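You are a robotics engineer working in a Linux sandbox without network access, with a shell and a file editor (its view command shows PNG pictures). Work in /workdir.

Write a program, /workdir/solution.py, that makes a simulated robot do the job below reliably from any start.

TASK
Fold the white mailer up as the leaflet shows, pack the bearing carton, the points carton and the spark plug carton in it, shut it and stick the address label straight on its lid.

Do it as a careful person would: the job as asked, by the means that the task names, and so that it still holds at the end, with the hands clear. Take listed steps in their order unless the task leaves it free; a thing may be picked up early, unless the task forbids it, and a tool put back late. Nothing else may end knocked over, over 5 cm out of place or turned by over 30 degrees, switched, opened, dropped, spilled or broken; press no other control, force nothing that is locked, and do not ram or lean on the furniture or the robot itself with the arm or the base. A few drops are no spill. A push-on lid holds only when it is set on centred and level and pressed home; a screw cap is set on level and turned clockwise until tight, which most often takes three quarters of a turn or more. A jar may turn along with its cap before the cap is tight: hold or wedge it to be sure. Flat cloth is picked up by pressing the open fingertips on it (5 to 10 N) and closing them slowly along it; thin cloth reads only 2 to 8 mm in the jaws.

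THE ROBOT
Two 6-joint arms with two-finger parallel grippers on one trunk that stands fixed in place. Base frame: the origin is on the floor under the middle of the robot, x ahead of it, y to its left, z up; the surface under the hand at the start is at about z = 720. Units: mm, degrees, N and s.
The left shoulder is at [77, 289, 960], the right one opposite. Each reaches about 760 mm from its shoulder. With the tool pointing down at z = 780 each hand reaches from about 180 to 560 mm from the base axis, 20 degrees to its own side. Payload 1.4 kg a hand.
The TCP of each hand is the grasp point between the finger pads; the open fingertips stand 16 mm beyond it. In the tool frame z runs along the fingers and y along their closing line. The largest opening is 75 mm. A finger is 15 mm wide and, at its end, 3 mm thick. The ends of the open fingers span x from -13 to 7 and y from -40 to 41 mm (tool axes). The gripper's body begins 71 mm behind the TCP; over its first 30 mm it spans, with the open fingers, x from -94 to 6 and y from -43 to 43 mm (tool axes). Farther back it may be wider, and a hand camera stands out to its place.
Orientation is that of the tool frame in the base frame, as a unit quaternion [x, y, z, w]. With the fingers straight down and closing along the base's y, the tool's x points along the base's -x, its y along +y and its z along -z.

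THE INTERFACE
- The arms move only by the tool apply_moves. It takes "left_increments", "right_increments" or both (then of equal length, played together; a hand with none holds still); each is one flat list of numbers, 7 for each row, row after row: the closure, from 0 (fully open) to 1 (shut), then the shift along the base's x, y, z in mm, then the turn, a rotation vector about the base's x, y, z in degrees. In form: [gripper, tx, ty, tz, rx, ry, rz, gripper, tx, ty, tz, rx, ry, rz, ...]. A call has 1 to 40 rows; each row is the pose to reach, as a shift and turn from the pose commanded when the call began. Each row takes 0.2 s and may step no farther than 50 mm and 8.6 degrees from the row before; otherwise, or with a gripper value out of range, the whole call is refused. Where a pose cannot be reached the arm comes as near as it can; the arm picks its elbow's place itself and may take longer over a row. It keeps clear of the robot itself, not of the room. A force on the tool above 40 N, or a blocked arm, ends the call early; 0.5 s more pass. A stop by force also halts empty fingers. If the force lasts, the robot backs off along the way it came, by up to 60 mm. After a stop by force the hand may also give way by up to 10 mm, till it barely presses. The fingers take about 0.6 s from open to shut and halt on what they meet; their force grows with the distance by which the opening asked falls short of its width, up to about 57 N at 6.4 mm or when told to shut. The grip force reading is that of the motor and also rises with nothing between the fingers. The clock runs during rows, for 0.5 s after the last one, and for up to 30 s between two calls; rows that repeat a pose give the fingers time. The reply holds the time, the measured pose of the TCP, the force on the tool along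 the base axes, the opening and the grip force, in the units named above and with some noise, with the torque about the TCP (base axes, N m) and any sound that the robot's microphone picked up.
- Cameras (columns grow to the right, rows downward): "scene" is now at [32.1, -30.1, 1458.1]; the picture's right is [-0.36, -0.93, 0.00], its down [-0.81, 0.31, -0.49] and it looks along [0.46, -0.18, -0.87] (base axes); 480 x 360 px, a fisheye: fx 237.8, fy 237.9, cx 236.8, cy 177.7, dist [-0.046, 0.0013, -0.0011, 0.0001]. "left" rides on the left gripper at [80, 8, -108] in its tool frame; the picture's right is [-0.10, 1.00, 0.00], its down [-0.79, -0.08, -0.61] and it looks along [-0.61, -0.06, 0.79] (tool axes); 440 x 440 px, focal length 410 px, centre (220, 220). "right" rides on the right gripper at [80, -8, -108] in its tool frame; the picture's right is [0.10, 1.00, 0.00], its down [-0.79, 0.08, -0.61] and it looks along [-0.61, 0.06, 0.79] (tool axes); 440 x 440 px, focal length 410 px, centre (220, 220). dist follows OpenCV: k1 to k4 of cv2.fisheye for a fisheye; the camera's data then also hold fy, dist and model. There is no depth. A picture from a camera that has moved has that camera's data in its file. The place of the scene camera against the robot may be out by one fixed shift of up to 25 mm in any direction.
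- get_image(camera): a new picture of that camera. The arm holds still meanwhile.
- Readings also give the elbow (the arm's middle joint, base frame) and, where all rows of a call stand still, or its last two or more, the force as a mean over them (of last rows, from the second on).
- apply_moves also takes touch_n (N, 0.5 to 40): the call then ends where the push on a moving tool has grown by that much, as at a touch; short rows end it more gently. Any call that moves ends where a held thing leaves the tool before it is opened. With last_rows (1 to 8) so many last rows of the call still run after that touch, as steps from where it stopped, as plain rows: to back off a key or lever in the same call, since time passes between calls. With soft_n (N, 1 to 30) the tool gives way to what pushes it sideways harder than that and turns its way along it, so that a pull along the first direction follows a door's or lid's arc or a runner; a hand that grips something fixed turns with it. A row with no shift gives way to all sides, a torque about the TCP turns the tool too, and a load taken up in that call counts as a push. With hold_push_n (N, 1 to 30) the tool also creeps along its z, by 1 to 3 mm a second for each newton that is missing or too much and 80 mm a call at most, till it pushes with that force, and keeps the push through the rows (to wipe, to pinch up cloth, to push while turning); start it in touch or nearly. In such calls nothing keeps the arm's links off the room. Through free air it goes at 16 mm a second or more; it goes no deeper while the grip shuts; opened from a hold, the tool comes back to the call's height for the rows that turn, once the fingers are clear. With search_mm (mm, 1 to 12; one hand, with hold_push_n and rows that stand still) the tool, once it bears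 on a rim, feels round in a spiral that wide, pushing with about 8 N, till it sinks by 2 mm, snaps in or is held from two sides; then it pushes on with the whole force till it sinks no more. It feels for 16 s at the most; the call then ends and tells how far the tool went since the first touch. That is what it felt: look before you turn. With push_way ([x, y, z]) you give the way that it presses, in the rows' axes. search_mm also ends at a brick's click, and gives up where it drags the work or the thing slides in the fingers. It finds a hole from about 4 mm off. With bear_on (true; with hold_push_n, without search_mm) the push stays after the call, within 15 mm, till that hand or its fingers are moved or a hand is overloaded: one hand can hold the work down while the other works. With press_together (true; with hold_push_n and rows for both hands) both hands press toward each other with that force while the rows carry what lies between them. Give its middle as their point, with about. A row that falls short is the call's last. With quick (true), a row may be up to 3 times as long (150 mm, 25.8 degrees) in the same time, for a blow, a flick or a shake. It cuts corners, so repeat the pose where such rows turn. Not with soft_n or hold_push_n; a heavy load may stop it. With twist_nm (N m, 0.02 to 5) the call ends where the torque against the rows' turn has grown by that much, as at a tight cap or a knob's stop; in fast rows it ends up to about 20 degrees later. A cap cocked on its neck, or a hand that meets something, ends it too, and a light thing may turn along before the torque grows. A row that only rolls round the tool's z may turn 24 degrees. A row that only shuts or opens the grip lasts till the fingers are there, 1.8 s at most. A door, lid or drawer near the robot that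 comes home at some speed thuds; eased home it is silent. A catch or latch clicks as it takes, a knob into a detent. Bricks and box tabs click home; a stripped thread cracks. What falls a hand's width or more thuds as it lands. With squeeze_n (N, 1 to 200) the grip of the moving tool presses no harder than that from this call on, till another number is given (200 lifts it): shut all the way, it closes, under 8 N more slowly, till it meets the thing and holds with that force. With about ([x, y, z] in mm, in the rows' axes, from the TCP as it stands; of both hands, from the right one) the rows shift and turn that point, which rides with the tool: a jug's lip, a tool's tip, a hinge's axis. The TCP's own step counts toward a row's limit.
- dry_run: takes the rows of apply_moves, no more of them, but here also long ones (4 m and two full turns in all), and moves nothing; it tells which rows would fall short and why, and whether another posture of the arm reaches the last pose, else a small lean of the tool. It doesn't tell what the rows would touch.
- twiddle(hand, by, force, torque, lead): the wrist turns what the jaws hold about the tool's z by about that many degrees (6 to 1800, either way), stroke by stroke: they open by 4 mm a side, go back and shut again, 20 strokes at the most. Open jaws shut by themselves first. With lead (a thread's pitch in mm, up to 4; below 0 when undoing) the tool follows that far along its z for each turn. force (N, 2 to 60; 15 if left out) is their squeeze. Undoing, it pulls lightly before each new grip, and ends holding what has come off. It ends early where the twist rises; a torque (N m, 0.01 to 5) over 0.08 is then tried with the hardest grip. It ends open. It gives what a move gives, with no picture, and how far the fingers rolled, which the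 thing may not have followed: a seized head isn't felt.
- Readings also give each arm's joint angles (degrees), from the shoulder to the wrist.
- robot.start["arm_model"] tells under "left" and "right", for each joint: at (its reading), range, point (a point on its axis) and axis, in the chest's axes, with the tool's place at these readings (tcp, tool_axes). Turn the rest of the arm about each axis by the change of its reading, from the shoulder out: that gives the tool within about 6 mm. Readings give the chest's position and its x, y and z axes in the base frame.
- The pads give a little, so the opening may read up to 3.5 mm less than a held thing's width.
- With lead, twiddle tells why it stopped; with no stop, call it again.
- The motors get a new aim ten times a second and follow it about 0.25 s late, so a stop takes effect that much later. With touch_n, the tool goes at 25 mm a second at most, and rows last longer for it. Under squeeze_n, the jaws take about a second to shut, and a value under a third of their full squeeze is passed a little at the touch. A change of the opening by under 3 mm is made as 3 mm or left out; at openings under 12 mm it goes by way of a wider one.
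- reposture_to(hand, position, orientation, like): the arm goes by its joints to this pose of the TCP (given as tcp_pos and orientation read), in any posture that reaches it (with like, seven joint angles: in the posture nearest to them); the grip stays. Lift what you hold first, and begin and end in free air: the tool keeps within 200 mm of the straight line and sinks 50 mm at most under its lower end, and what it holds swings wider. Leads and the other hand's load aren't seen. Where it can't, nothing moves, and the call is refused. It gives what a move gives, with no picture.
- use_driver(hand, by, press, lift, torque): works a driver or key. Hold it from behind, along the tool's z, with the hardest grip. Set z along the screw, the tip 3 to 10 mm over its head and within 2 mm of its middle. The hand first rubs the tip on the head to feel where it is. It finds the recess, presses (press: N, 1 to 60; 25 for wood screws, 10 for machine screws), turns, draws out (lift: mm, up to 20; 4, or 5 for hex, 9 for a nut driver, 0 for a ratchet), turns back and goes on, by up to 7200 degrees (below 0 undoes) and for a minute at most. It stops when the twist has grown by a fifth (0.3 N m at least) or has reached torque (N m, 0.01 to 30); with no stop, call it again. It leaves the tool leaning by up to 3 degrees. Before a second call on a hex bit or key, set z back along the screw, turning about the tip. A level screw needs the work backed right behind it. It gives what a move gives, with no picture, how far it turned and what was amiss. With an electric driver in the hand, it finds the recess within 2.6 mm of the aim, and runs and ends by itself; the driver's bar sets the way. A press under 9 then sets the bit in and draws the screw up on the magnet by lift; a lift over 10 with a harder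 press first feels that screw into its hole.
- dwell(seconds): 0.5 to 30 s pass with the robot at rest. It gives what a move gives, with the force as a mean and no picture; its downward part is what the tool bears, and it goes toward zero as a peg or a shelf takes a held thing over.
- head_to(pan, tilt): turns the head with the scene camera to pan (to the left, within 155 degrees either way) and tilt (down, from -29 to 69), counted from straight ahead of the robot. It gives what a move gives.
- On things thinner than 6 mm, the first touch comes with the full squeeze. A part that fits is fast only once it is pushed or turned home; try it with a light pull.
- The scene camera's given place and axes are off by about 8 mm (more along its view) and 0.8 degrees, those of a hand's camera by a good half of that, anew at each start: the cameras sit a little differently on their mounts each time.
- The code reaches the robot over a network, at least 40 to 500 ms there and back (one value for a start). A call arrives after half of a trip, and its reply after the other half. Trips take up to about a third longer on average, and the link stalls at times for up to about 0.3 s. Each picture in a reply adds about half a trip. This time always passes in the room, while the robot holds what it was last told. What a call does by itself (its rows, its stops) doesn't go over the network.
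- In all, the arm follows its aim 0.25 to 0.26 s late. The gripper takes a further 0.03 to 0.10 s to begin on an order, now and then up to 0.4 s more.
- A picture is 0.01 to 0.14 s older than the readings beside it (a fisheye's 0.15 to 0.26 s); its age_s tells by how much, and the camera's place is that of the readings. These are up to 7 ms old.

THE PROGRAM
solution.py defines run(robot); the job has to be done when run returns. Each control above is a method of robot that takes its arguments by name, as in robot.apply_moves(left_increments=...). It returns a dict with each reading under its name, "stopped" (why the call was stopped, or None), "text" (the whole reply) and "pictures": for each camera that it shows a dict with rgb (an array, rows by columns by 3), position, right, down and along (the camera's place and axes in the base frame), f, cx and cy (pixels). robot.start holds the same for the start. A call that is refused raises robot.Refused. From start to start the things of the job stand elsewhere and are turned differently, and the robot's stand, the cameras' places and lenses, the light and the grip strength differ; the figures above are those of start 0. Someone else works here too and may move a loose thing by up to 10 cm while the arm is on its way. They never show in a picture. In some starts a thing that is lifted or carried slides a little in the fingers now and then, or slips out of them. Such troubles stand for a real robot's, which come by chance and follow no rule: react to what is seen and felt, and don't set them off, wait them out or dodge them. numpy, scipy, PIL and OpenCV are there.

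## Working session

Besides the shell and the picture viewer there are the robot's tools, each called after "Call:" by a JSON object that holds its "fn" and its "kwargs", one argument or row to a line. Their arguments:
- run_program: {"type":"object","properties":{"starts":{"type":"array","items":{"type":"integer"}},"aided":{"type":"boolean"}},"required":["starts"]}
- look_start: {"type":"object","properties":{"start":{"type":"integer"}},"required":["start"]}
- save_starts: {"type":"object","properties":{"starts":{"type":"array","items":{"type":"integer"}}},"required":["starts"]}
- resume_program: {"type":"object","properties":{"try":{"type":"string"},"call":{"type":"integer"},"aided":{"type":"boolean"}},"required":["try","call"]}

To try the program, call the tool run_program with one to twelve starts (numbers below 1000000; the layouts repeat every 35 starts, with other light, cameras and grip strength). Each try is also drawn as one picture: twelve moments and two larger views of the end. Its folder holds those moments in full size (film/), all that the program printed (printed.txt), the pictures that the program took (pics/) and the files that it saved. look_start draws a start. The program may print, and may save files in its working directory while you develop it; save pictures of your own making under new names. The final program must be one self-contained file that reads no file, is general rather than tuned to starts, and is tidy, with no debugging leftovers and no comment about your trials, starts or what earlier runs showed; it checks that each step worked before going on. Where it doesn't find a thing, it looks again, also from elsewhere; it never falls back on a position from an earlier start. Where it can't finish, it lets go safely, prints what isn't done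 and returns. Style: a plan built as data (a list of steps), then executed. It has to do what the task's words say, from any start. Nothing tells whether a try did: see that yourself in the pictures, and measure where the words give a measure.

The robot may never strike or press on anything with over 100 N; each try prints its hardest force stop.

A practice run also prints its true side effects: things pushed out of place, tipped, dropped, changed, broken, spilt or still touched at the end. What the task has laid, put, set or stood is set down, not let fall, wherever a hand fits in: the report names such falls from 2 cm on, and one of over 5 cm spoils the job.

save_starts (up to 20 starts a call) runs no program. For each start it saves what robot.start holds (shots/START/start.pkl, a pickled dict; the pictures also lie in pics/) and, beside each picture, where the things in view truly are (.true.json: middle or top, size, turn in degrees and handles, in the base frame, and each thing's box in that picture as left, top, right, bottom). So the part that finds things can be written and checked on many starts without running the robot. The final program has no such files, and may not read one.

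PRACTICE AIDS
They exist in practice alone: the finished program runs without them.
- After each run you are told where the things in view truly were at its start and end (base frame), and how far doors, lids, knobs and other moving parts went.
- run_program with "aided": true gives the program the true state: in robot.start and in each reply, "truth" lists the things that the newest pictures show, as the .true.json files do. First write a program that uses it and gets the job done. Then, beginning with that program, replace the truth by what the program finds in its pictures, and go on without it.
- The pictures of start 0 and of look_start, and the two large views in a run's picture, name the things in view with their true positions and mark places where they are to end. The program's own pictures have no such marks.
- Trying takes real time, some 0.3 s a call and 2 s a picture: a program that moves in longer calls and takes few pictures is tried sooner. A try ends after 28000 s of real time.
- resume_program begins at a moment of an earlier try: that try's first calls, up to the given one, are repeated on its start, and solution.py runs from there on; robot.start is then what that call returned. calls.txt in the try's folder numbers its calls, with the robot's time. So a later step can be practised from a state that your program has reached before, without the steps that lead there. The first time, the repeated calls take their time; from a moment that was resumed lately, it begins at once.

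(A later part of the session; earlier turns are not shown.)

```bash
cd /workdir; sed -n 60,356p src/b_arm.py; cat src/b_box.py
```

```text
def pose_of(position, *axes):
    T = shift(*position)
    u, _, v = np.linalg.svd(np.array(axes, float).T)
    T[:3, :3] = u @ v
    return T


class Arm:
    """One arm: its readings, what it was last told, and where its fingertips truly are."""

    def __init__(self, name, reply):
        self.name, self.side = name, 1 if name == "left" else -1
        self.errors = ARM_MEAN.copy()
        self.read(reply)
        picture = reply["pictures"][name]
        self.lens = inv(chain(self.side, self.q)[0]) @ pose_of(
            picture["position"], picture["right"], picture["down"], picture["along"])
        self.aim = self.q.copy()        # the joint angles last commanded
        self.lead = np.zeros(6)         # the part of the aim that overcomes the joints' friction
        self.goal = self.q.copy()       # the readings wanted
        self.push = np.zeros(6)         # the force and the torque (N mm) wanted at the fingertips
        self.extra = np.zeros(3)        # the part of that force that keeps them on their path
        self.width = self.opening
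        self.adrift = False             # whether a row that fell short has left the aim unsure

    def read(self, reply):
        if self.name + "_joint angles" in reply:
            self.q = np.delete(np.array(reply[self.name + "_joint angles"], float), 2)
            self.opening = reply[self.name + "_opening"]
            self.grip_force = reply[self.name + "_finger_force"]
            self.force = np.array(reply.get(self.name + "_mean force", reply[self.name + "_force"]), float)

    def bent(self, q, errors):
        """How far the links stand from the readings q."""
        T, points, axes = chain(self.side, q)
        weights = ((8.0, apply(T, [-35, 0, -120]), 6), (10.0, (points[2] + points[3]) / 2, 3), (5.0, points[3], 3))
        load = sum((np.arange(6) < reach) * (axes * np.cross(at - points, -newtons * UP)).sum(1)
                   for newtons, at, reach in weights) / 1000
        return errors[ZERO] + errors[SAG] * load + errors[GEAR] * (q - [30, 25, 90, 50, 90, 0]) / 60

    def foot(self, errors):
        shoulder = shift(60, 300 * self.side, 960)
        return shoulder @ nudge(errors[FOOT]) @ inv(shoulder)

    def tcp(self, q, errors):
        return self.foot(errors) @ chain(self.side, q + self.bent(q, errors))[0]

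    def camera(self, q, errors):
        return self.tcp(q, errors) @ self.lens @ nudge(errors[MOUNT])

    def tip_at(self, q):
        return self.tcp(q, self.errors) @ TIP

    @property
    def tip(self):
        torque = np.radians(self.aim - self.lead - self.q) * STIFFNESS
        return self.tip_at(self.q - YIELD * self.errors[SAG] * torque)

    @property
    def wanted(self):
        return self.tip_at(self.goal)

    def exact(self, tip):
        """The readings at which the fingertips truly have this pose, and the room left to the limits and the trunk."""
        true, room = joints_for(self.side, inv(self.foot(self.errors)) @ tip @ inv(TIP))
        q = true - self.bent(true - self.errors[ZERO], self.errors)
        q = true - self.bent(q, self.errors)
        return q, min(room, (q - JOINT_RANGE[:, 0]).min(), (JOINT_RANGE[:, 1] - q).min(), *off_deck(self.side, q))

    def room(self, *tips):
        return min(self.exact(tip)[1] for tip in tips)

    def solve(self, tip, push=np.zeros(6)):
        """The readings that bring the fingertips to this pose or, with the least lean, to its place."""
        q, room = self.exact(tip)
        give = self.give(q, push)
        low, high = JOINT_RANGE[:, 0] + 3 - np.minimum(give, 0), JOINT_RANGE[:, 1] - 3 - np.maximum(give, 0)
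        on_deck = lambda q: np.minimum(off_deck(self.side, q + give) - 3, 0)
        if room > 3 and (low < q).all() and (q < high).all() and not on_deck(q).any():
            return q

        def misses(q):
            T = self.tip_at(q)
            return np.r_[(T - tip)[:3, 3], 0.15 * rotvec(T @ inv(tip)), on_deck(q)]

        fit = least_squares(misses, np.clip(q, low + 0.1, high - 0.1), bounds=(low, high), ftol=1e-3, max_nfev=15)
        if np.linalg.norm(fit.fun) > 0.15 * MOST_LEAN:
            raise Failed("the %s hand can't reach %s" % (self.name, tip[:3, 3].round()))
        #@ LEANS.append((self.name,np.linalg.norm(fit.fun)/0.15))
        return fit.x

    def body(self, q, width):
        """Balls that cover the arm and its hand: their middles and radii."""
        T, points, axes = chain(self.side, q + self.bent(q, self.errors))
        hand = np.array([(x, y * s + width / 2 * s * (z > -60), z, r) for x, y, z, r in HAND for s in (-1, 1)])
        fore = points[3] - points[2]
        crook = points[2] + 0.057 * fore + 0.231 * np.cross(fore, axes[2])
        links = [np.linspace((*a, r), (*b, r), count) for a, b, r, count in (
            (points[1], points[2], 42, 8), (crook, points[3], 38, 9), (points[3], points[4], 38, 3),
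            (points[4], points[4] + 66 * self.side * axes[4], 38, 3))]
        balls = np.vstack([np.c_[apply(T, hand[:, :3]), hand[:, 3]], *links])
        return apply(self.foot(self.errors), balls[:, :3]), balls[:, 3]

    def give(self, q, push):
        """How far the joints' aim has to lie beyond q for the fingertips to push with this force and torque."""
        T, points, axes = chain(self.side, q)
        torque = (axes * (np.cross((T @ TIP)[:3, 3] - points, push[:3]) + push[3:])).sum(1) / 1000
        return np.degrees(torque / STIFFNESS) + YIELD * self.errors[SAG] * torque

    def stride(self, begin, end):
        return gap(chain(self.side, begin)[0], chain(self.side, end)[0])

    def increments(self, rows):
        """Rows of (joint aims, opening) as apply_moves takes them."""
        origin, flat = chain(self.side, self.aim)[0], []
        for aim, width in rows:
            T = chain(self.side, aim)[0]
            flat += [1 - width / OPEN, *(T[:3, 3] - origin[:3, 3]), *rotvec(T @ inv(origin))]
        return [float(v) for v in flat]

    def fall_short(self, before, report):
        """A row that is out of reach leaves the aim on the way to it from the row before. Gives the distance left."""
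        missing = np.array(re.search(r"short by ([\d.]+) mm and ([\d.]+)", report).groups(), float)
        share = missing @ (1, 3) / max(np.dot(self.stride(before, self.aim), (1, 3)), 1e-6)
        self.aim, self.adrift = self.aim + min(share, 1) * (before - self.aim), True
        return missing @ (1, 3)

    def softness(self):
        """How far the fingertips give way, in mm for each newton, as a 3 x 3 matrix."""
        return np.array([self.tip_at(self.goal + self.give(self.goal, push))[:3, 3] - self.wanted[:3, 3]
                         for push in np.eye(6)[:3]]).T


class Way:
    """A stretch of one hand's motion: where it ends, and its opening and push there.

    Along the direction loose, Rig.follow lets the push alone rule.
    """

    def __init__(self, tip=None, width=None, push=None, joints=None, loose=(0, 0, 0)):
        self.tip, self.width, self.joints, self.loose = tip, width, joints, np.array(loose, float)
        self.push = None if push is None else np.r_[push, np.zeros(6 - len(push))]

    def placed(self, frame, side):
        """This Way, given in frame, in the base frame; for side -1 its mirror image."""
        T = frame @ np.diag([side, 1, 1, 1])
        tip = None if self.tip is None else T @ self.tip @ np.diag([1, side, 1, 1])
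        push = None if self.push is None else np.r_[rotate(T, self.push[:3]), side * rotate(T, self.push[3:])]
        return Way(tip, self.width, push, self.joints, rotate(T, self.loose))


def as_way(step):
    return step if isinstance(step, Way) else Way(step)


SLACK = Way(push=(0, 0, 0))


class Rig:
    """The robot's two arms, moved so that the true fingertips follow given paths."""

    def __init__(self, robot):
        self.robot = robot
        self.left, self.right = Arm("left", robot.start), Arm("right", robot.start)
        self.arms = (self.left, self.right)
        self.heard, self.calls = "", 0

    def call(self, control, **arguments):
        self.calls += 1
        reply = getattr(self.robot, control)(**arguments)
        for arm in self.arms:
            arm.read(reply)
        self.heard += str(reply.get("heard") or "")
        return reply

    def wait(self, seconds=0.5):
        self.call("dwell", seconds=seconds)

    def send(self, aims, **options):
        """Plays rows of (joint aims, opening) for one or both arms."""
        arms, rows = list(aims), list(zip(*aims.values()))
        while rows:
            played = [(0, [(arm.aim, arm.width) for arm in arms])]          # each with the count of rows done by then
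            for number, row in enumerate(rows):
                last = played[-1][1]
                size = max(max(np.divide(arm.stride(a[0], b[0]), (45, 7.5))) for arm, a, b in zip(arms, last, row))
                played += [(number + (s == 1), [(a[0] + s * (b[0] - a[0]), b[1]) for a, b in zip(last, row)])
                           for s in np.linspace(0, 1, int(size) + 2)[1:]]
            played = played[:41]
            reply = self.call("apply_moves", **options, **{
                arm.name + "_increments": arm.increments([row[k] for _, row in played[1:]]) for k, arm in enumerate(arms)})
            short = {arm: reply[key] for arm in arms for key in reply if key.startswith(arm.name + " hand out of reach")}
            ended = re.search(r"row (\d+)", reply["stopped"] or "".join(short.values()))
            played = played[:1 + int(ended.group(1))] if ended else played
            for arm, end in zip(arms, played[-1][1]):
                arm.aim, arm.width = end
            if reply["stopped"]:
                self.resume(arms)
                if "left the tool" not in reply["stopped"]:
                    raise Failed("a move was cut short: " + reply["stopped"])
            elif short and max([arm.fall_short(played[-2][1][arms.index(arm)][0], text) for arm, text in short.items()]) > 22:
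                raise Failed("a pose is out of reach: " + "; ".join(short.values()))
            rows = rows[min(played[-1][0], len(rows) - 1) if reply["stopped"] else max(played[-1][0], bool(short)):]

    def anchor(self, arm):
        """Gives a free hand its pose outright, so that its aim is sure again."""
        T = chain(arm.side, arm.goal)[0]
        self.call("reposture_to", hand=arm.name, position=T[:3, 3].tolist(), like=np.insert(arm.goal, 2, 0).tolist(),
                  orientation=Rotation.from_matrix(T[:3, :3]).as_quat().tolist())
        arm.aim, arm.lead, arm.adrift = arm.goal, np.zeros(6), False

    def resume(self, moving):
        """A stop makes both arms slack; the one that stood still takes up its push again."""
        held = {arm: [(arm.aim, arm.width)] for arm in self.arms if arm not in moving}
        for arm in self.arms:
            arm.aim, arm.adrift = arm.q.copy(), False
        if held:
            self.send(held)

    def grip(self, arm, width, squeeze=200):
        self.send({arm: [(arm.aim, width)]}, squeeze_n=squeeze)

    def move(self, paths, speed=120.0, **options):
        """Moves one or both hands through lists of Ways, stretch by stretch in step."""
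        paths = {arm: list(map(as_way, ways)) for arm, ways in paths.items()}
        aims = {arm: [] for arm in paths}
        state = {arm: (arm.goal, arm.width, arm.push, arm.lead) for arm in paths}
        for k in range(max(map(len, paths.values()))):
            ways = {arm: ways[k] if k < len(ways) else Way() for arm, ways in paths.items()}
            count = max(self.rows_for(arm, state[arm], way, speed) for arm, way in ways.items())
            for arm, way in ways.items():
                q0, width0, push0, lead = state[arm]
                width = width0 if way.width is None else way.width
                push = push0 if way.push is None else way.push
                q, begin = q0, arm.tip_at(q0)
                for s in np.arange(1, count + 1) / count:
                    last, pushing = q, push0 + s * (push - push0)
                    if way.joints is not None:
                        q = q0 + s * (way.joints - q0)
                    else:
                        q = arm.solve(begin if way.tip is None else blend(begin, way.tip, s), pushing)
                    lead, give = np.clip(lead + 12 * (q - last), -FRICTION, FRICTION), arm.give(q, pushing)
                    #@ LOADS.append((arm.name,round(np.abs(give[3:]).max(),1),round(np.abs(give[:3]).max(),1)))
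                    aims[arm].append((q + lead + give, width0 + s * (width - width0)))
                state[arm] = q, width, push, lead
        for arm in paths:
            arm.goal, _, arm.push, arm.lead = state[arm]
            arm.extra = arm.extra * arm.push.any()
        self.send(aims, **options)

    def follow(self, paths, most=6.0, speed=80.0, **options):
        """As move, but with up to so many newtons more, where the work holds the fingertips off their path."""
        for k in range(max(map(len, paths.values()))):
            step = {}
            for arm, ways in paths.items():
                way = as_way(ways[min(k, len(ways) - 1)])
                firm = np.eye(3) - np.outer(way.loose, way.loose)
                extra = firm @ (arm.extra + 0.8 * np.linalg.solve(
                    firm @ arm.softness() @ firm + np.eye(3), (arm.wanted - arm.tip)[:3, 3]))
                arm.extra = extra * min(1.0, most / max(np.linalg.norm(extra), 1e-6))
                step[arm] = [Way(way.tip, way.width, np.r_[arm.extra, 0, 0, 0] + (0 if way.push is None else way.push))]
            self.move(step, speed, **options)

    @staticmethod
    def rows_for(arm, state, way, speed):
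        q0, width, push, _ = state
        begin = arm.tip_at(q0)
        end = way.tip if way.tip is not None else begin if way.joints is None else arm.tip_at(way.joints)
        distance, angle = gap(begin, end)
        swing = np.abs(arm.exact(end)[0] - q0).max()
        rows = max(distance / (0.2 * speed), max(angle, swing) / min(0.05 * speed, 5.0))
        if way.joints is not None:
            rows = max(rows, np.abs(way.joints - q0)[:3].sum() / (0.025 * speed))
        if way.width is not None:
            rows = max(rows, abs(way.width - width) / (0.4 * speed))
        if way.push is not None:
            rows = max(rows, np.linalg.norm((way.push - push) / [2, 2, 2, 150, 150, 150]))
        return max(1, int(np.ceil(rows)))

    def settle(self, *arms, within=0.8, tries=4):
        """Trims the aim of free hands till the readings are the wanted ones."""
        for _ in range(tries):
            self.wait()
            aims = {}
            for arm in arms:
                distance, angle = gap(arm.tip, arm.wanted)
                if distance > within or angle > within:
                    miss = arm.goal - arm.q
                    onward = np.sign(miss) == np.sign(arm.lead)
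                    trimmed = np.where(onward, arm.lead + miss, np.sign(miss) * 0.85 * FRICTION)
                    arm.lead = np.where(np.abs(miss) > 0.12, np.clip(trimmed, -3, 3), arm.lead)
                    aims[arm] = [(arm.goal + arm.lead + arm.give(arm.goal, arm.push), arm.width)]
            if not aims:
                return
            self.send(aims)


# ---------------------------------------------------------------- the mailer

def mirrored(half):
    return list(half) + [(-x, y) for x, y in half[::-1] if x]


def flipped(outline, sx=1, sy=1):
    return [(sx * x, sy * y) for x, y in outline[::sx * sy]]


def list_panels():
    """Each panel of the flat blank: its parent, a point of its crease, the way it runs from there, its outline."""
    panels = {
        "floor": (None, None, None, mirrored([(103.3, -61.5), (103.3, 61.5)])),
        "front": ("floor", (0, -61.5), (0, -1), mirrored(
            [(0, -111.5), (4, -112.3), (7.2, -114.5), (9.3, -118), (10, -122.3), (99.8, -122.3), (99.8, -61.5)])),
        "back": ("floor", (0, 61.5), (0, 1), mirrored([(99.8, 61.5), (99.8, 122.4)])),
        "lid": ("back", (0, 122.4), (0, 1), mirrored([(92, 122.4), (92, 242.4)])),
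        "tuck": ("lid", (0, 242.4), (0, 1), mirrored(
            [(87.8, 242.4), (87.8, 277), (86.3, 283.5), (82, 290), (76, 294.8), (68, 297.3)]))}
    ear = [(99.8, 64.3), (153.7, 64.3), (157.6, 68), (157.6, 104.2), (133, 118.4), (99.8, 120.7)]
    for side, s in (("left", -1), ("right", 1)):
        for name, parent, x, outline in (
                ("front ear", "front", 99.8, flipped(ear, 1, -1)), ("back ear", "back", 99.8, ear),
                ("outer", "floor", 103.3, [(103.3, -63.3), (164.3, -63.3), (164.3, 63.3), (103.3, 63.3)]),
                ("top", side + " outer", 164.3, [(164.3, -59), (171.1, -59), (171.1, 59), (164.3, 59)]),
                ("inner", side + " top", 171.1, [(171.1, -59), (230.3, -56), (230.3, 56), (171.1, 59)]),
                ("wing", "lid", 92, [(92, 123.5), (97, 123.5), (101, 126.7), (109, 130.6), (115.3, 135.3), (121.7, 141.5),
                                     (133.6, 157), (144.2, 176), (144.2, 217.7), (92, 235.8)])):
            panels[side + " " + name] = parent, (s * x, 0), (s, 0), flipped(outline, s)
    return panels


PANELS = list_panels()


def flat_crease(name):
    """A frame on a panel's crease in the flat blank: x runs out along the panel, z to the mailer's inside."""
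    _, point, way, _ = PANELS[name]
    return shift(*point, CARD / 2) @ rz(np.degrees(np.arctan2(way[1], way[0])))


def folded(name, angles):
    """The pose that takes a panel's points from the flat blank to their place with the creases at these angles."""
    if PANELS[name][0] is None:
        return np.eye(4)
    return crease(name, angles) @ ry(-angles.get(name, 0.0)) @ inv(flat_crease(name))


def crease(name, angles):
    """Where that frame of a panel's crease is with the other creases at these angles."""
    return folded(PANELS[name][0], angles) @ flat_crease(name)
```

```bash
cd /workdir; cat src/e_job.py; sed -n 20,152p src/a_geom.py | grep -A3 "^def " | grep -v "^--" | grep -E '^def|"""'
```

```text
# ---------------------------------------------------------------- the robot at the table

HEAD = dict(pan=0.0, tilt=58.0)
SPRING = {"front": 4, "back": 4, "lid": 5, "tuck": 6, "ear": 10, "wing": 8, "inner": 6, "outer": 2, "top": 3}


def face_points(faces, step=12.0):
    """Points on the edges of faces, and on the lines from there to their middles."""
    rims = [apply(T, np.vstack([edge_points(polygon, min(step, np.ptp(polygon, axis=0).max() - 1))[0],
                                np.c_[polygon, np.zeros(len(polygon))]])) for T, polygon in faces]
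    return np.vstack([np.linspace(rim, rim.mean(0), 3, endpoint=False).reshape(-1, 3) for rim in rims])


def footprint(polygons):
    """The cells of the map that some outlines cover."""
    mask = np.zeros(GRID.shape[:2], np.uint8)
    for polygon in polygons:
        cv2.fillPoly(mask, [np.round(cell(polygon) * 8).astype(np.int32)], 1, shift=3)
    return mask > 0


def laid(T, polygon):
    return apply(T, np.c_[polygon, np.zeros(len(polygon))])


def distance_to(cells):
    """A function that gives how far points lie from some cells of the map."""
    distances = PITCH * np.minimum(cv2.distanceTransform((~cells).astype(np.uint8), cv2.DIST_L2, 5), 200)
    return lambda points: sample(distances, cell(points))


class Job:
    """The robot, and what it knows of the things on the table."""

    def __init__(self, robot):
        self.rig = Rig(robot)
        self.left, self.right = self.arms = self.rig.arms
        self.survey = Survey(self.arms)
        self.masks = {}             # where each hand's open fingers leave its camera's view free
        self.frame = None           # the mailer's
        self.angles = {}            # of its creases that have been bent
        self.cartons = list_cartons()       # those that are still on the table
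        self.label = None           # its frame on the feeder
        self.table = self.tall = self.clutter = np.zeros(GRID.shape[:2], bool)
        self.scene = None, None     # the count of calls when the newest scene picture was taken, and that picture
        self.backdrop = 1.0         # where the scene camera has the bare table behind the mailer

    def other(self, arm):
        return self.right if arm is self.left else self.left

    # Looking

    def look(self, arm=None):
        """A picture from an arm's camera or from the scene camera, with its corrected pose."""
        name = arm.name if arm else "scene"
        if not arm and self.scene[0] == self.rig.calls:
            return copy(self.scene[1])
        self.rig.wait()
        view = View(self.rig.call("get_image", camera=name)["pictures"][name])
        if arm:
            view.given, view.pose = arm.q, arm.camera(arm.q, arm.errors)
            view.free = self.masks.get(arm, view.free)
        else:
            view.given, view.pose = view.pose, view.pose @ nudge(self.survey.scene_error)
        for seen in self.arms:
            if seen is not arm:
                view.hide(*seen.body(seen.q, seen.opening))
        #@ log_view(self,view,name)
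        if not arm:
            self.scene = self.rig.calls, view
        return copy(view)

    def locate(self, *unsure):
        """Finds the mailer anew, and the angles of its creases; those named may stand at any angle."""
        for attempt in range(2):
            view = self.look()
            view.free = view.free * self.backdrop
            frame, angles, share = self.fit(view, self.frame, unsure)
            if share < 0.7:
                other = seek(view, [(np.clip(2 * view.card, 0, 1), lambda T: mailer_faces(T, self.angles))],
                             self.frame, 126, range(-35, 36, 5), 6.0)
                frame, angles, share = max((frame, angles, share), self.fit(view, other, unsure), key=lambda fit: fit[2])
            #@ log_locate(self,frame,angles,share,unsure)
            if share > 0.55:
                self.frame, self.angles = frame, angles
                return
            self.park()
        raise Failed("the mailer isn't seen as it should be")

    def fit(self, view, frame, unsure):
        angles = dict(self.angles)
        for _ in range(2 if unsure else 1):
            for name in unsure:
                angles[name] = best_angle(view, frame, angles, name, np.arange(-90, 151, 8.0))
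                angles[name] = best_angle(view, frame, angles, name, angles[name] + np.arange(-6, 7, 2.0))
            frame, angles, share = fit_mailer(view, frame, angles, {name: SPRING[name.split()[-1]] for name in angles})
        return frame, angles, share

    def confirm(self):
        """With a hand on its way to the mailer: checks that it still lies there."""
        before = self.frame
        self.locate()
        if max(np.divide(gap(before, self.frame), (15, 6))) > 1:
            raise Moved("the mailer has been moved")

    def find(self, finder, what):
        """Looks for a thing with the scene camera, then with the hands' cameras from round the table."""
        where = grown(self.table, -4)
        frame = finder(self.look(), where)
        if frame is None:
            self.park()
            frame = finder(self.look(), where)
        for arm in self.arms:
            for x, y, azimuth in ((330, 430, 60), (470, 400, 20), (420, 220, 0)):
                if frame is None:
                    self.swing_to(arm, Way(shift(x, y * arm.side, TABLE + 280) @ heading(azimuth * arm.side, 95, 180), OPEN))
                    frame = finder(self.look(arm), where)
            if frame is None:
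                self.park(arm)
        if frame is None:
            raise Failed("the %s isn't found" % what)
        return frame

    def map_table(self):
        """Finds the table and all that stands on it."""
        self.park()
        view = self.look()
        self.table = find_table(view)
        self.label = self.find(find_label, "label")
        for carton in self.cartons:
            carton.frame = self.find(carton.find, carton.name)
        loose = grown(view.cover(blank_faces(self.frame) + [f for c in self.cartons for f in c.faces(c.frame)]), 4)
        feeder = view.cover(feeder_faces(self.label) + label_faces(self.label))
        other = grown((view.foreign > 0.6) & ~loose & (view.free > 0), -1)
        self.tall = grown(grown(view.plan(other & ~grown(feeder, 4)) > 0.5, -2) & grown(self.table, -8), 3)
        self.clutter = self.tall | footprint(laid(*face) for face in feeder_faces(self.label) + label_faces(self.label))
        self.backdrop = 1.0 - grown(other | (feeder > 0), 2)
        #@ log_map(self,view)

    # Moving through free air

    def obstacles(self, but=None):
        faces = mailer_faces(self.frame, self.angles)[::2] if self.frame is not None else []
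        if self.label is not None:
            faces += feeder_faces(self.label) + label_faces(self.label)
        for carton in self.cartons:
            faces += carton.faces(carton.frame) if carton is not but and carton.frame is not None else []
        rim = GRID[self.tall & ~grown(self.tall, -1)][::3]
        return cKDTree(np.vstack([rim + (0.15 * z, 0, TABLE + z) for z in range(10, 300, 30)] + ([face_points(faces)] if faces else [[UP]])))

    def clearance(self, arm, q, width, obstacles, load=0.0):
        """How far an arm, with a load of that radius in its fingers, keeps from the things, the table and the other arm."""
        middles, radii = arm.body(q, width)
        other = self.other(arm)
        others, sizes = other.body(other.goal, other.width)
        tip = arm.tip_at(q)[:3, 3]
        return min((obstacles.query(middles)[0] - radii).min(), (middles[:, 2] - radii).min() - TABLE,
                   (np.linalg.norm(middles[:, None] - others, axis=2) - radii[:, None] - sizes).min(),
                   obstacles.query(tip)[0] - load)

    def swing_to(self, arm, way, carrying=None):
        """Takes a hand by its joints to a pose, over whatever stands between."""
        way, obstacles = as_way(way), self.obstacles(carrying)
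        width = max(arm.width, way.width or 0)
        load = max(carrying.size) / 2 if carrying else 0
        clear = lambda q: self.clearance(arm, q, width, obstacles, load)
        end = arm.solve(way.tip)
        needed, routes = min(14, clear(arm.goal) - 2, clear(end) - 2), []
        for rise in (0, 25, 50, 90, 140, 200):
            level = min(arm.wanted[2, 3], way.tip[2, 3]) + rise
            try:
                route = [arm.solve(shift(z=max(level - T[2, 3], rise / 2)) @ T) for T in (arm.wanted, way.tip) if rise] + [end]
            except Failed:
                continue
            routes.append((min(clear(q) for a, b in zip([arm.goal] + route, route)
                               for q in np.linspace(a, b, 3 + int(np.abs(b - a).max() / 6))), route))
            if routes[-1][0] >= needed:
                break
        least, route = max(routes, key=lambda found: found[0])
        #@ if least<needed: print('   tight swing',arm.name,round(least),round(needed),way.tip[:3,3].round())
        self.rig.move({arm: [Way(joints=q) for q in route[:-1]] + [Way(width=way.width, joints=end)]}, 120 if carrying else 200)
        if arm.adrift and not carrying and clear(end) > 30:
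            self.rig.anchor(arm)

    def park(self, *arms):
        for arm in arms or sorted(self.arms, key=lambda arm: -arm.wanted[2, 3]):
            rest = tool((230, 500 * arm.side, 930), -UP, rotate(rz(45 * arm.side), (-1, 0, 0)))
            if gap(arm.wanted, rest)[0] > 5:
                self.swing_to(arm, rest)

    # Paths at the mailer are given in its frame and as for the left hand; the right hand mirrors them.

    def placed(self, paths):
        return {arm: [as_way(way).placed(self.frame, arm.side) for way in ways] for arm, ways in paths.items()}

    def handiest(self, arm, choices, ways_for):
        """The first of some choices whose ways a hand reaches with room to spare, or else the one with the most room."""
        return max(choices, key=lambda choice: min(8, arm.room(*(way.tip for way in self.placed({arm: ways_for(choice)})[arm]))))

    def move(self, arm, *ways, **options):
        self.rig.move(self.placed({arm: ways}), **options)

    def follow(self, arm, *ways, **options):
        self.rig.follow(self.placed({arm: ways}), **options)

    def swing(self, arm, way, carrying=None):
        self.swing_to(arm, self.placed({arm: [way]})[arm][0], carrying)

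    def draw_back(self, arm, distance, **options):
        self.rig.move({arm: [SLACK, arm.wanted @ shift(z=-distance)]}, **options)

    def stand_off(self, *arms):
        """Takes hands to where they wait beside the mailer without hiding it."""
        for arm in arms:
            self.swing_to(arm, shift(330, np.clip(self.frame[1, 3], -40, 120) + 370 * arm.side, TABLE + 190)
                          @ heading(15 * arm.side, 80, 180))

    def let_go(self):
        """Brings both hands clear, whatever they were doing."""
        for arm in self.arms:
            arm.goal, arm.push, arm.extra = arm.q.copy(), np.zeros(6), np.zeros(3)
            self.rig.move({arm: [SLACK]})
        for arm in sorted(self.arms, key=lambda arm: -arm.wanted[2, 3]):
            for act in (lambda: self.rig.grip(arm, min(arm.opening + 16, OPEN)), lambda: self.draw_back(arm, 70, speed=50),
                        lambda: self.park(arm)):
                try:
                    act()
                except Failed:
                    arm.goal = arm.q.copy()

    # Calibration

    def survey_poses(self, arm, count):
        """Varied poses, well over the table, from which a hand's camera sees the blank."""
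        random, poses, obstacles = np.random.default_rng(len(self.survey.sightings)), [], self.obstacles()
        while len(poses) < count:
            T = rz(random.uniform(-80, 20) * arm.side) @ ry(180 - random.uniform(-20, 45)) @ rx(random.uniform(-25, 25))
            T = T @ rz(random.uniform(-100, 100))
            camera = T @ inv(TIP) @ arm.lens
            target = apply(self.frame, [random.uniform(-130, 130), random.uniform(-60, 170), 0])
            T[:3, 3] = target - rotate(camera, [0, -0.2, 1]) * random.uniform(230, 340) - camera[:3, 3]
            q, room = arm.exact(T)
            if room > 12 and camera[2, 2] < -0.55 and T[2, 3] > TABLE + 115 and T[0, 3] > 230:
                if self.clearance(arm, q, OPEN, obstacles) > 45:
                    poses.append(q)
        route = [arm.goal]
        while poses:
            route.append(poses.pop(int(np.argmin([np.abs(q - route[-1]).max() for q in poses]))))
        return route[1:]

    def sight_blank(self):
        """Finds the flat blank with the scene camera."""
        self.park()
        view = self.look()
        frame, share = find_blank(view)
        if share < 0.45:
            raise Failed("the flat mailer isn't found")
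        return frame, view

    def calibrate(self, count):
        """Learns the errors of the arms and cameras from pictures of the blank where it lies now."""
        survey = self.survey
        self.frame, scene = self.sight_blank()
        survey.places.append([*self.frame[:2, 3], yaw_of(self.frame)])
        survey.add(None, scene, scene.given, *match_blank(scene, self.frame, 3)[:2])
        for arm in self.arms:
            views = []
            for q in self.survey_poses(arm, count):
                self.swing_to(arm, Way(arm.tip_at(q), OPEN))
                views.append(self.look(arm))
            if gap(self.sight_blank()[0], on_table(*survey.places[-1]))[0] > 8:
                raise Moved("the mailer has been moved")
            if arm not in self.masks:
                tips, hand = find_tips(views)
                survey.tips[arm], self.masks[arm] = (views[0], tips), 1.0 - grown(hand, 3).astype(np.float32)
            used = 0
            for view in views:
                view.free, view.pose = self.masks[arm], arm.camera(view.given, arm.errors)
                frame, information, share = match_blank(view, on_table(*survey.places[-1]), 45 if used < 3 else 15)
                if share > 0.7:
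                    survey.add(arm, view, view.given, frame, information)
                    sizes = survey.solve()
                    used += 1
            #@ print('   cal',arm.name,used,sizes.round(1))
            if used < count / 2:
                raise Failed("the %s hand's camera doesn't see the blank well" % arm.name)
        self.frame = on_table(*survey.places[-1])


def unit(v):
def wrap(angle):
def cos(angle):
def sin(angle):
def shift(x=0.0, y=0.0, z=0.0):
def turn(axis, angle):
def rx(angle):
def ry(angle):
def rz(angle):
def nudge(v):
    """The pose given by a shift v[:3] and a rotation vector v[3:]."""
def rotvec(R):
def inv(T):
def apply(T, points):
def rotate(T, vectors):
def yaw_of(T):
def on_table(x, y, yaw):
def blend(A, B, s):
    """The pose at the share s of the way from A to B."""
def gap(A, B):
    """The distance and the angle between two poses."""
def tool(point, along, camera_side):
    """The pose of the fingertips at point, with the fingers running along the given direction."""
def heading(azimuth, dip, roll):
    """The fingers point toward azimuth and dip below level; at roll 0 the camera is over them."""
def by_finger(T, toward, width):
    """The pose at which one finger, the one farthest toward the given way, has its tip where T has its origin."""
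def between(x, table):
    """The rest of a table's row, interpolated at the value x of its first column."""
def steps(first, last, step):
    """Even steps, none longer than step, from just after first to last."""
```

```bash
cd /workdir; awk '/^class View/,/^def find_table/' src/c_see.py; awk '/^def mailer_faces/,0' src/c_see.py; cat dev/off.py
```

```text
class View:
    """A picture with the pose of the camera that took it. Its colours are measured against the table's."""

    def __init__(self, picture):
        self.pose = pose_of(picture["position"], picture["right"], picture["down"], picture["along"])
        self.focal = np.array([picture["f"], picture.get("fy", picture["f"])])
        self.centre = np.array([picture["cx"], picture["cy"]]) - 0.5
        self.fisheye = [] if picture.get("dist") is None else list(picture["dist"])
        #@ self.rgb=picture["rgb"]
        r, g, b = rgb = np.moveaxis(blur(picture["rgb"], 0.7) + 3, 2, 0)
        brown = (1.6 * b < r) & (r < 2.7 * b) & (1.2 * g < r) & (r < 1.75 * g) & (g > 50)
        r, g, b = rgb / np.float32(np.median(rgb[:, brown], 1) if brown.sum() > 2000 else (125, 85, 60))[:, None, None]
        self.light, self.red, self.blue = g, np.log(r / g), np.log(b / g)
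        self.card = (b - r) / 1.4                               # 1 on white card, 0 on the table
        self.foreign = np.minimum(np.hypot(self.red, self.blue) / 0.42, 1)
        self.free = np.ones_like(g)                             # 0 where the picture tells nothing

    def project(self, points, pose=None):
        p = apply(inv(self.pose if pose is None else pose), points)
        if not self.fisheye:
            return p[..., :2] / np.maximum(p[..., 2:], 1.0) * self.focal + self.centre
        radius = np.maximum(np.hypot(p[..., 0], p[..., 1]), 1e-9)
        angle = np.arctan2(radius, p[..., 2])
        bent = angle * np.polyval([*self.fisheye[::-1], 1], angle ** 2)
        return p[..., :2] * (bent / radius)[..., None] * self.focal + self.centre

    def plan(self, image, height=0.0):
        """An image of this view as it falls on the map's grid at a height over the table."""
        uv = self.project(GRID + (TABLE + height) * UP).astype(np.float32)
        return cv2.remap(np.asarray(image, np.float32), uv[..., 0], uv[..., 1], cv2.INTER_LINEAR)

    def hide(self, middles, radii):
        """Marks what lies behind some balls as not seen."""
        self.free = self.free.copy()
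        for middle, radius in zip(middles, radii):
            ray = middle - self.pose[:3, 3]
            if ray @ self.pose[:3, 2] > 20:
                across = unit(np.cross(ray, self.pose[:3, 0]))
                ring = [cos(a) * across + sin(a) * np.cross(unit(ray), across) for a in range(0, 360, 30)]
                cv2.fillConvexPoly(self.free, self.project(middle + (radius + 6) * np.array(ring)).round().astype(np.int32), 0)

    def cover(self, faces, zoom=1):
        """The pixels that some faces cover. A face is a pose and an outline in its plane z = 0."""
        mask = np.zeros(np.multiply(self.free.shape, zoom), np.uint8)
        for T, polygon in faces:
            ring = np.c_[polygon, np.zeros(len(polygon))]
            ring = np.linspace(ring, np.roll(ring, -1, 0), 3, endpoint=False, axis=1).reshape(-1, 3)
            uv = np.clip((self.project(apply(T, ring)) + 0.5) * zoom - 0.5, -9000, 9000)
            cv2.fillPoly(mask, [np.round(uv * 8).astype(np.int32)], 1, shift=3)
        return mask


PITCH = 5.0
GRID = np.stack(np.meshgrid(np.arange(-150, 1101, PITCH), np.arange(-800, 801, PITCH), 0), -1)[:, :, 0]


def cell(points):
    """The map's column and row of points."""
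    return (np.asarray(points)[..., :2] - GRID[0, 0, :2]) / PITCH


def peak(plan):
    """The highest value on a map, and its place."""
    return plan.max(), GRID.reshape(-1, 3)[plan.argmax()]


def rectangle(length, width):
    return mirrored([(length / 2, -width / 2), (length / 2, width / 2)])


def cuboid(T, size):
    """The faces of a block that stands with the middle of its foot at T."""
    x, y, z = size
    T = T @ shift(z=z / 2)
    return [(T @ facing @ shift(z=s * depth / 2), outline) for s in (-1, 1) for facing, depth, outline in (
        (rz(0), z, rectangle(x, y)), (rx(90), y, rectangle(x, z)), (ry(90), x, rectangle(z, y)))]


def edge_points(polygon, step=4.0):
    """Points along a counter-clockwise outline in the plane z = 0, and the outward normals there."""
    corners = np.c_[polygon, np.zeros(len(polygon))]
    runs = np.roll(corners, -1, 0) - corners
    counts = (np.linalg.norm(runs, axis=1) / step).astype(int)
    shares = np.concatenate([(np.arange(count) + 0.5) / count for count in counts if count])
    corners, runs = np.repeat(corners, counts, 0), np.repeat(runs, counts, 0)
    return corners + shares[:, None] * runs, unit(np.cross(runs, UP))


def placed_edges(poses, points, normals):
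    """Edge points, their normals and their tangents, each taken to the base frame by its pose."""
    turned = lambda vectors: (poses[..., :3, :3] @ vectors[..., None])[..., 0]
    return turned(points) + poses[..., :3, 3], turned(normals), turned(np.cross(UP, normals))


def seen_edges(view, points, normals, tangents):
    """The pixels of edge points, and the way outward across the edge there."""
    uv = view.project(points)
    across, along = (unit(view.project(points + way) - uv + 1e-9) for way in (normals, tangents))
    return uv, unit(across - along * (across * along).sum(1, keepdims=True) + 1e-9)


def outline(view, faces, step=4.0):
    """The edge points that lie on the faces' common outline in a view: their faces' numbers, the points, their normals."""
    edges = [edge_points(polygon, step) for _, polygon in faces]
    numbers = np.repeat(np.arange(len(faces)), [len(points) for points, _ in edges])
    points, normals = (np.vstack(part) for part in zip(*edges))
    uv, across = seen_edges(view, *placed_edges(np.array([T for T, _ in faces])[numbers], points, normals))
    mask = view.cover(faces, 3)
    outside = np.all([map_coordinates(mask, 3 * (uv + d * across).T[::-1] + 1, order=0, cval=1) == 0 for d in (0.6, 1.8, 3)], 0)
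    return numbers[outside], points[outside], normals[outside]


def seek(view, parts, frame, reach, yaws, step):
    """Tries a grid of shifts and turns of frame for the one at which outlines stand out best.

    Each part is an image and a function that gives, for a frame, faces that are bright in it.
    """
    pixels = step * view.focal[0] / np.linalg.norm(frame[:3, 3] - view.pose[:3, 3])
    parts = [(blur(image, 0.7 * pixels), faces_at) for image, faces_at in parts]
    line = np.arange(-int(reach / step), int(reach / step) + 1) * step
    shifts, best = np.array([(x, y, 0) for x in line for y in line]), (-np.inf, frame)
    for yaw in yaws:
        scores = np.zeros(len(shifts))
        for image, faces_at in parts:
            faces = faces_at(frame @ rz(yaw))
            numbers, points, normals = outline(view, faces, 2 * step)
            edges = placed_edges(np.array([T for T, _ in faces])[numbers], points, normals)
            uv, across = view.project(edges[0] + shifts[:, None]), 1.3 * pixels * seen_edges(view, *edges)[1]
            fall = (sample(image, uv - across) - sample(image, uv + across)) * sample(view.free, uv + across)
            scores += fall.sum(1) / max(len(points), 1)
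        if scores.max() > best[0]:
            best = scores.max(), shift(*shifts[scores.argmax()]) @ frame @ rz(yaw)
    return best[1]


def find_edges(view, image, edges, reach):
    """Seeks, across each edge, the steepest outward fall of image: which are found, where, and the way across."""
    uv, across = seen_edges(view, *edges)
    offsets = np.arange(-reach - 1, reach + 1.01, 0.25)
    line = uv[:, None] + across[:, None] * offsets[:, None]
    profile = sample(image, line)
    fall = profile[:, :-8] - profile[:, 8:]
    best = fall.argmax(1)
    found = (fall.max(1) > 0.15) & (sample(view.free, line).min(1) > 0.99) & (best > 0) & (best < fall.shape[1] - 1)
    return found, uv + across * offsets[4:-4][best][:, None], across


def fit_shape(view, image, faces_at, x, spread, reaches):
    """Fits the parameters x of faces_at(x), which may move by about spread, to the outline in an image.

    Gives the parameters, the information on them and the share of the visible outline that fits.
    """
    prior, spread = np.array(x, float), np.array(spread, float)
    for reach in reaches:
        numbers, points, normals = outline(view, faces_at(x))
        edges_at = lambda x: placed_edges(np.array([T for T, _ in faces_at(x)])[numbers], points, normals)
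        found, seen, across = find_edges(view, image, edges_at(x), reach)
        if found.sum() < 12:
            return prior, np.zeros((len(x), len(x))), 0.0
        misses = lambda x: ((view.project(edges_at(x)[0][found]) - seen[found]) * across[found]).sum(1)
        slope = (np.array([misses(x + d) for d in np.eye(len(x)) * 0.01]) - misses(x)).T / 0.01
        for _ in range(3):
            miss = misses(x)
            weight = 1 / (1 + (miss / (0.25 * reach)) ** 2)
            information = slope.T @ (weight[:, None] * slope)
            x = x - np.linalg.solve(information + np.diag(spread ** -2), slope.T @ (weight * miss) + (x - prior) / spread ** 2)
    uv, across = seen_edges(view, *edges_at(x))
    visible = np.minimum(*(sample(view.free, uv + d * across) for d in (-reach - 1, reach + 1))) > 0.99
    return x, information, (np.abs(misses(x)) < 0.5 * reach).sum() / max(visible.sum(), 1)


def fit_place(view, image, faces_at, frame, rise=0.01):
    """Fits the place and turn of a level thing, and its height by about rise: its frame, and the share that fits."""
    frame_of = lambda x: shift(*x[:3]) @ frame @ rz(x[3])
    x, _, share = fit_shape(view, image, lambda x: faces_at(frame_of(x)), np.zeros(4), (20, 20, rise, 10),
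                            (3, 2, 2) if view.fisheye else (10, 7, 5, 3, 3))
    return frame_of(x), share


# ---------------------------------------------------------------- finding things

BLANK = mirrored([
    (0, -111.5), (4, -112.3), (7.2, -114.5), (9.3, -118), (10, -122.3), (99.5, -122.3), (100, -120.5), (133, -118),
    (157.6, -104.1), (157.6, -68), (153.7, -64.3), (153.7, -63.3), (165, -63.3), (165, -59), (230.3, -56), (230.3, -44),
    (233, -43), (233, -22), (230.3, -21), (230.3, 21), (233, 22), (233, 43), (230.3, 44), (230.3, 56), (165, 59.2),
    (165, 63.3), (153.7, 63.3), (153.7, 64.3), (157.6, 68), (157.6, 104.3), (133, 118.7), (101, 120.8), (100, 122.4),
    (97, 123.5), (101, 126.7), (109, 130.6), (115.3, 135.3), (121.7, 141.5), (133.6, 157), (144.2, 176), (144.2, 217.7),
    (94, 235.2), (93.5, 242.5), (87.8, 242.5), (87.8, 277), (86.3, 283.5), (82, 290), (76, 294.8), (68, 297.3), (0, 297.3)])
LABEL, FEEDER = (90, 60), (118, 120, 75)


def blank_faces(frame):
    return [(frame @ shift(z=CARD), BLANK)]


def label_faces(frame):
    """The label's frame lies at its middle; x runs from its free end into the feeder."""
    return [(frame, rectangle(*LABEL))]


def feeder_faces(frame):
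    return cuboid(frame @ shift(37.5, 0, -FEEDER[2]), FEEDER)


def find_blank(view):
    """The flat blank's frame from a scene picture, and the share of its outline that is seen there."""
    plan = view.plan(np.clip(4 * view.card - 1, 0, 1))
    half, best = 66, (-np.inf,)
    for yaw in range(-180, 180, 4):
        inside = np.zeros((2 * half + 1,) * 2, np.float32)
        corners = np.array(BLANK) @ rz(yaw)[:2, :2].T / PITCH + half
        cv2.fillPoly(inside, [np.round(corners * 8).astype(np.int32)], 1.0, shift=3)
        score, place = peak(cv2.filter2D(plan, -1, blur(inside, 0.8) - blur(inside, 3), borderType=cv2.BORDER_CONSTANT))
        best = max(best, (score, *place[:2], yaw))
    return fit_place(view, view.card, blank_faces, on_table(*best[1:]))


def match_blank(view, frame, search):
    """Where the blank seems to lie for this view's camera pose: its frame, the information on it, the share seen."""
    pivot = view.pose[:3, 3] + view.pose[:3, 2] * (TABLE - view.pose[2, 3]) / min(view.pose[2, 2], -0.5)
    pivot, rest = shift(*pivot), shift(*-pivot) @ frame
    pivot = seek(view, [(np.clip(3 * view.card - 0.5, 0, 1), lambda T: blank_faces(T @ rest))], pivot, search,
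                 np.arange(-int(search / 7.5), int(search / 7.5) + 1) * 1.5, 3.0)
    x, _, _ = fit_shape(view, view.card, lambda x: blank_faces(pivot @ nudge(x) @ rest), np.zeros(6), (50, 50, 30, 8, 8, 8),
                        (4, 3, 3, 2, 2) if view.fisheye else (14, 10, 7, 5, 3, 2, 2))
    frame = pivot @ nudge(x) @ rest
    _, information, share = fit_shape(view, view.card, lambda x: blank_faces(frame @ nudge(x)), np.zeros(6), np.ones(6), (2,))
    return frame, information, share


def find_table(view):
def mailer_faces(frame, angles):
    poses = {name: frame @ folded(name, angles) for name in PANELS}
    return [(poses[name] @ shift(z=z), PANELS[name][3]) for name in PANELS for z in (0, CARD)]


def best_angle(view, frame, angles, name, tried):
    """Of some angles of a crease, the one at which the mailer best covers the card that is seen."""
    card = np.clip((view.blue - view.red) / 0.63, 0, 1) * (view.light > 0.75)
    evidence = (card - 0.55) * view.free
    scores = [(view.cover(mailer_faces(frame, {**angles, name: a})) * evidence).sum() - 0.05 * abs(a - angles.get(name, 0))
              for a in tried]
    return tried[int(np.argmax(scores))]


def fit_mailer(view, frame, angles, spreads):
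    """The mailer's frame and angles, of which those in spreads are unsure by so much; and the share that fits."""
    frame_of = lambda x: shift(*x[:2]) @ frame @ rz(x[2])
    angles_of = lambda x: {**angles, **dict(zip(spreads, x[3:]))}
    x, information, share = fit_shape(
        view, view.card, lambda x: mailer_faces(frame_of(x), angles_of(x)),
        np.r_[0, 0, 0, [angles.get(name, 0.0) for name in spreads]], (10, 10, 4, *spreads.values()), (4, 3, 2, 2))
    return frame_of(x), angles_of(x), share


import json,glob,pickle,time,sys,re,os
NOTE=[];LEANS=[];LOADS=[]
exec(re.sub(r'(?m)^( *)#@ ',r'\1',''.join(open(f).read() for f in sorted(glob.glob('/workdir/src/*.py')))))
np.set_printoptions(precision=1,suppress=True,linewidth=200)
def load(f):
    d=pickle.load(open(f,'rb')); v=View(d['picture']); v.pose=d['pose']; v.free=np.unpackbits(d['free'])[:v.free.size].reshape(v.free.shape).astype(np.float32); v.d=d; return v
def views(run,name=''): return sorted(glob.glob(f'/workdir/runs/{run}*/v_*{name}*.pkl'))
def draw(v,faces=(),zoom=3,crop=None):
    im=v.rgb[...,::-1].copy(); im[v.free<.5]=im[v.free<.5]*[.5,1,.5]; im=cv2.resize(im,None,fx=zoom,fy=zoom,interpolation=cv2.INTER_CUBIC)
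    for T,p in faces: cv2.polylines(im,[(((v.project(laid(T,p))+.5)*zoom-.5)*8).round().astype(np.int32)],True,(255,0,255),1,cv2.LINE_AA,3)
    return im if crop is None else im[crop[1]*zoom:crop[3]*zoom,crop[0]*zoom:crop[2]*zoom]
def sheet(ims,n):
    ims=list(ims); ims+=[0*ims[0]]*(-len(ims)%n); cv2.imwrite('/workdir/v/a.png',np.vstack([np.hstack(ims[i:i+n]) for i in range(0,len(ims),n)]))
```

```bash
cd /workdir; head -3 runs/079_start8/calls.txt; tail -2 runs/079_start8/calls.txt; grep -h CHECK runs/079_start{8,14,20,3,0,18,11,27}/out.txt | awk '{printf "%s:%s ",$2,$4} $2=="s0"{print ""}' ; echo; for s in 0 3 8 11 14 18 20 27; do echo -n "$s: "; grep -h prised runs/079_start$s/out.txt | sed -E 's/.*(w[0-9]+ g[0-9]+)/\1/; s/ \[.*//' | sed -E 's/ (fW|Llidwing|LinW|LWtop|RinW|RWtop)=-?[0-3]\b//g' | tr '\n' '|'; echo; done; n=$(grep "CHECKPOINT s4" runs/079_start8/out.txt | awk '{print $4}'); awk -v n=$n '$1>n && $1<n+25' runs/079_start8/moves.txt | sed -E 's/  +/ /g; s/\. / /g; s/\.\]/]/g'
```

```text
1 1.1 s head_to
2 6.8 s apply_moves
3 10.9 s apply_moves
317 626.6 s get_image
318 626.9 s get_image
s0:5 
s1:70 s2:242 s3:266 s4:288 s0:5 
s1:69 s2:299 s0:5 
s1:69 s2:272 s3:310 s4:337 s5:364 s6:410 s7:434 s8:516 s9:624 s0:5 
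s1:69 s2:280 s3:303 s4:349 s5:376 s6:425 s7:449 s8:531 s0:5 
s1:69 s2:375 s3:399 s4:426 s5:453 s0:5 
s1:70 s2:198 s3:221 s4:247 s5:274 s0:5 
s1:69 s2:217 s3:241 s4:267 s5:293 s6:336 s7:360 s8:439 s9:506 s0:5 
s1:69 s2:224 s3:245 s4:272 
0: w60 g8 RinW=37 RWtop=6 |w60 g7 LinW=36 LWtop=7 |w64 g8 fW=28 LinW=17 |
3: w55 g8 RinW=41 |w55 g9 LinW=41 |w0 g20 fW=7 LinW=18 |w48 g7 LinW=18 Llidwing=31 |
8: w59 g7 RinW=40 |w54 g14 LinW=40 |w0 g24 fW=4 LinW=19 |
11: w60 g8 RinW=38 RWtop=5 |w60 g7 LinW=36 LWtop=7 |w63 g7 fW=28 LinW=17 RinW=18 |w0 g19 LinW=17 Llidwing=4 |
14: w0 g24 |
18: w55 g12 RinW=40 |w60 g7 LinW=38 LWtop=4 |w61 g7 fW=27 LinW=18 RinW=18 |
20: w55 g7 RinW=41 |w60 g9 LinW=39 LWtop=4 |w62 g10 fW=28 LinW=19 |w47 g11 LinW=19 Llidwing=32 |
27: w59 g7 RinW=40 |w59 g8 LinW=39 LWtop=4 |w60 g7 fW=27 LinW=17 |
289 l want[-478 -177 210] miss[ 1 -1 -2] push[0 0 0] w74 g0
292 l want[-45 -92 81] miss[-2 -4 -2] push[0 0 0] w74 g0
295 l want[-45 -92 9] miss[-3 -3 -1] push[0 0 0] w74 g0
303 l want[-45 -92 1] miss[-2 -4 -3] push[ 0 0 -21] w74 g0
304 l want[-45 -89 1] miss[-2 -3 -2] push[ 0 0 -21] w67 g0
306 l want[-45 -84 16] miss[ -3 -9 -10] push[ 0 0 -23] w24 g0
309 l want[-45 -84 16] miss[ -4 -13 -13] push[ 0 0 -8] w0 g25
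311 l want[-45 -92 67] miss[-0 -3 -1] push[0 0 0] w75 g0
312 l want[-369 -76 190] miss[-1 1 1] push[0 0 0] w75 g0
```

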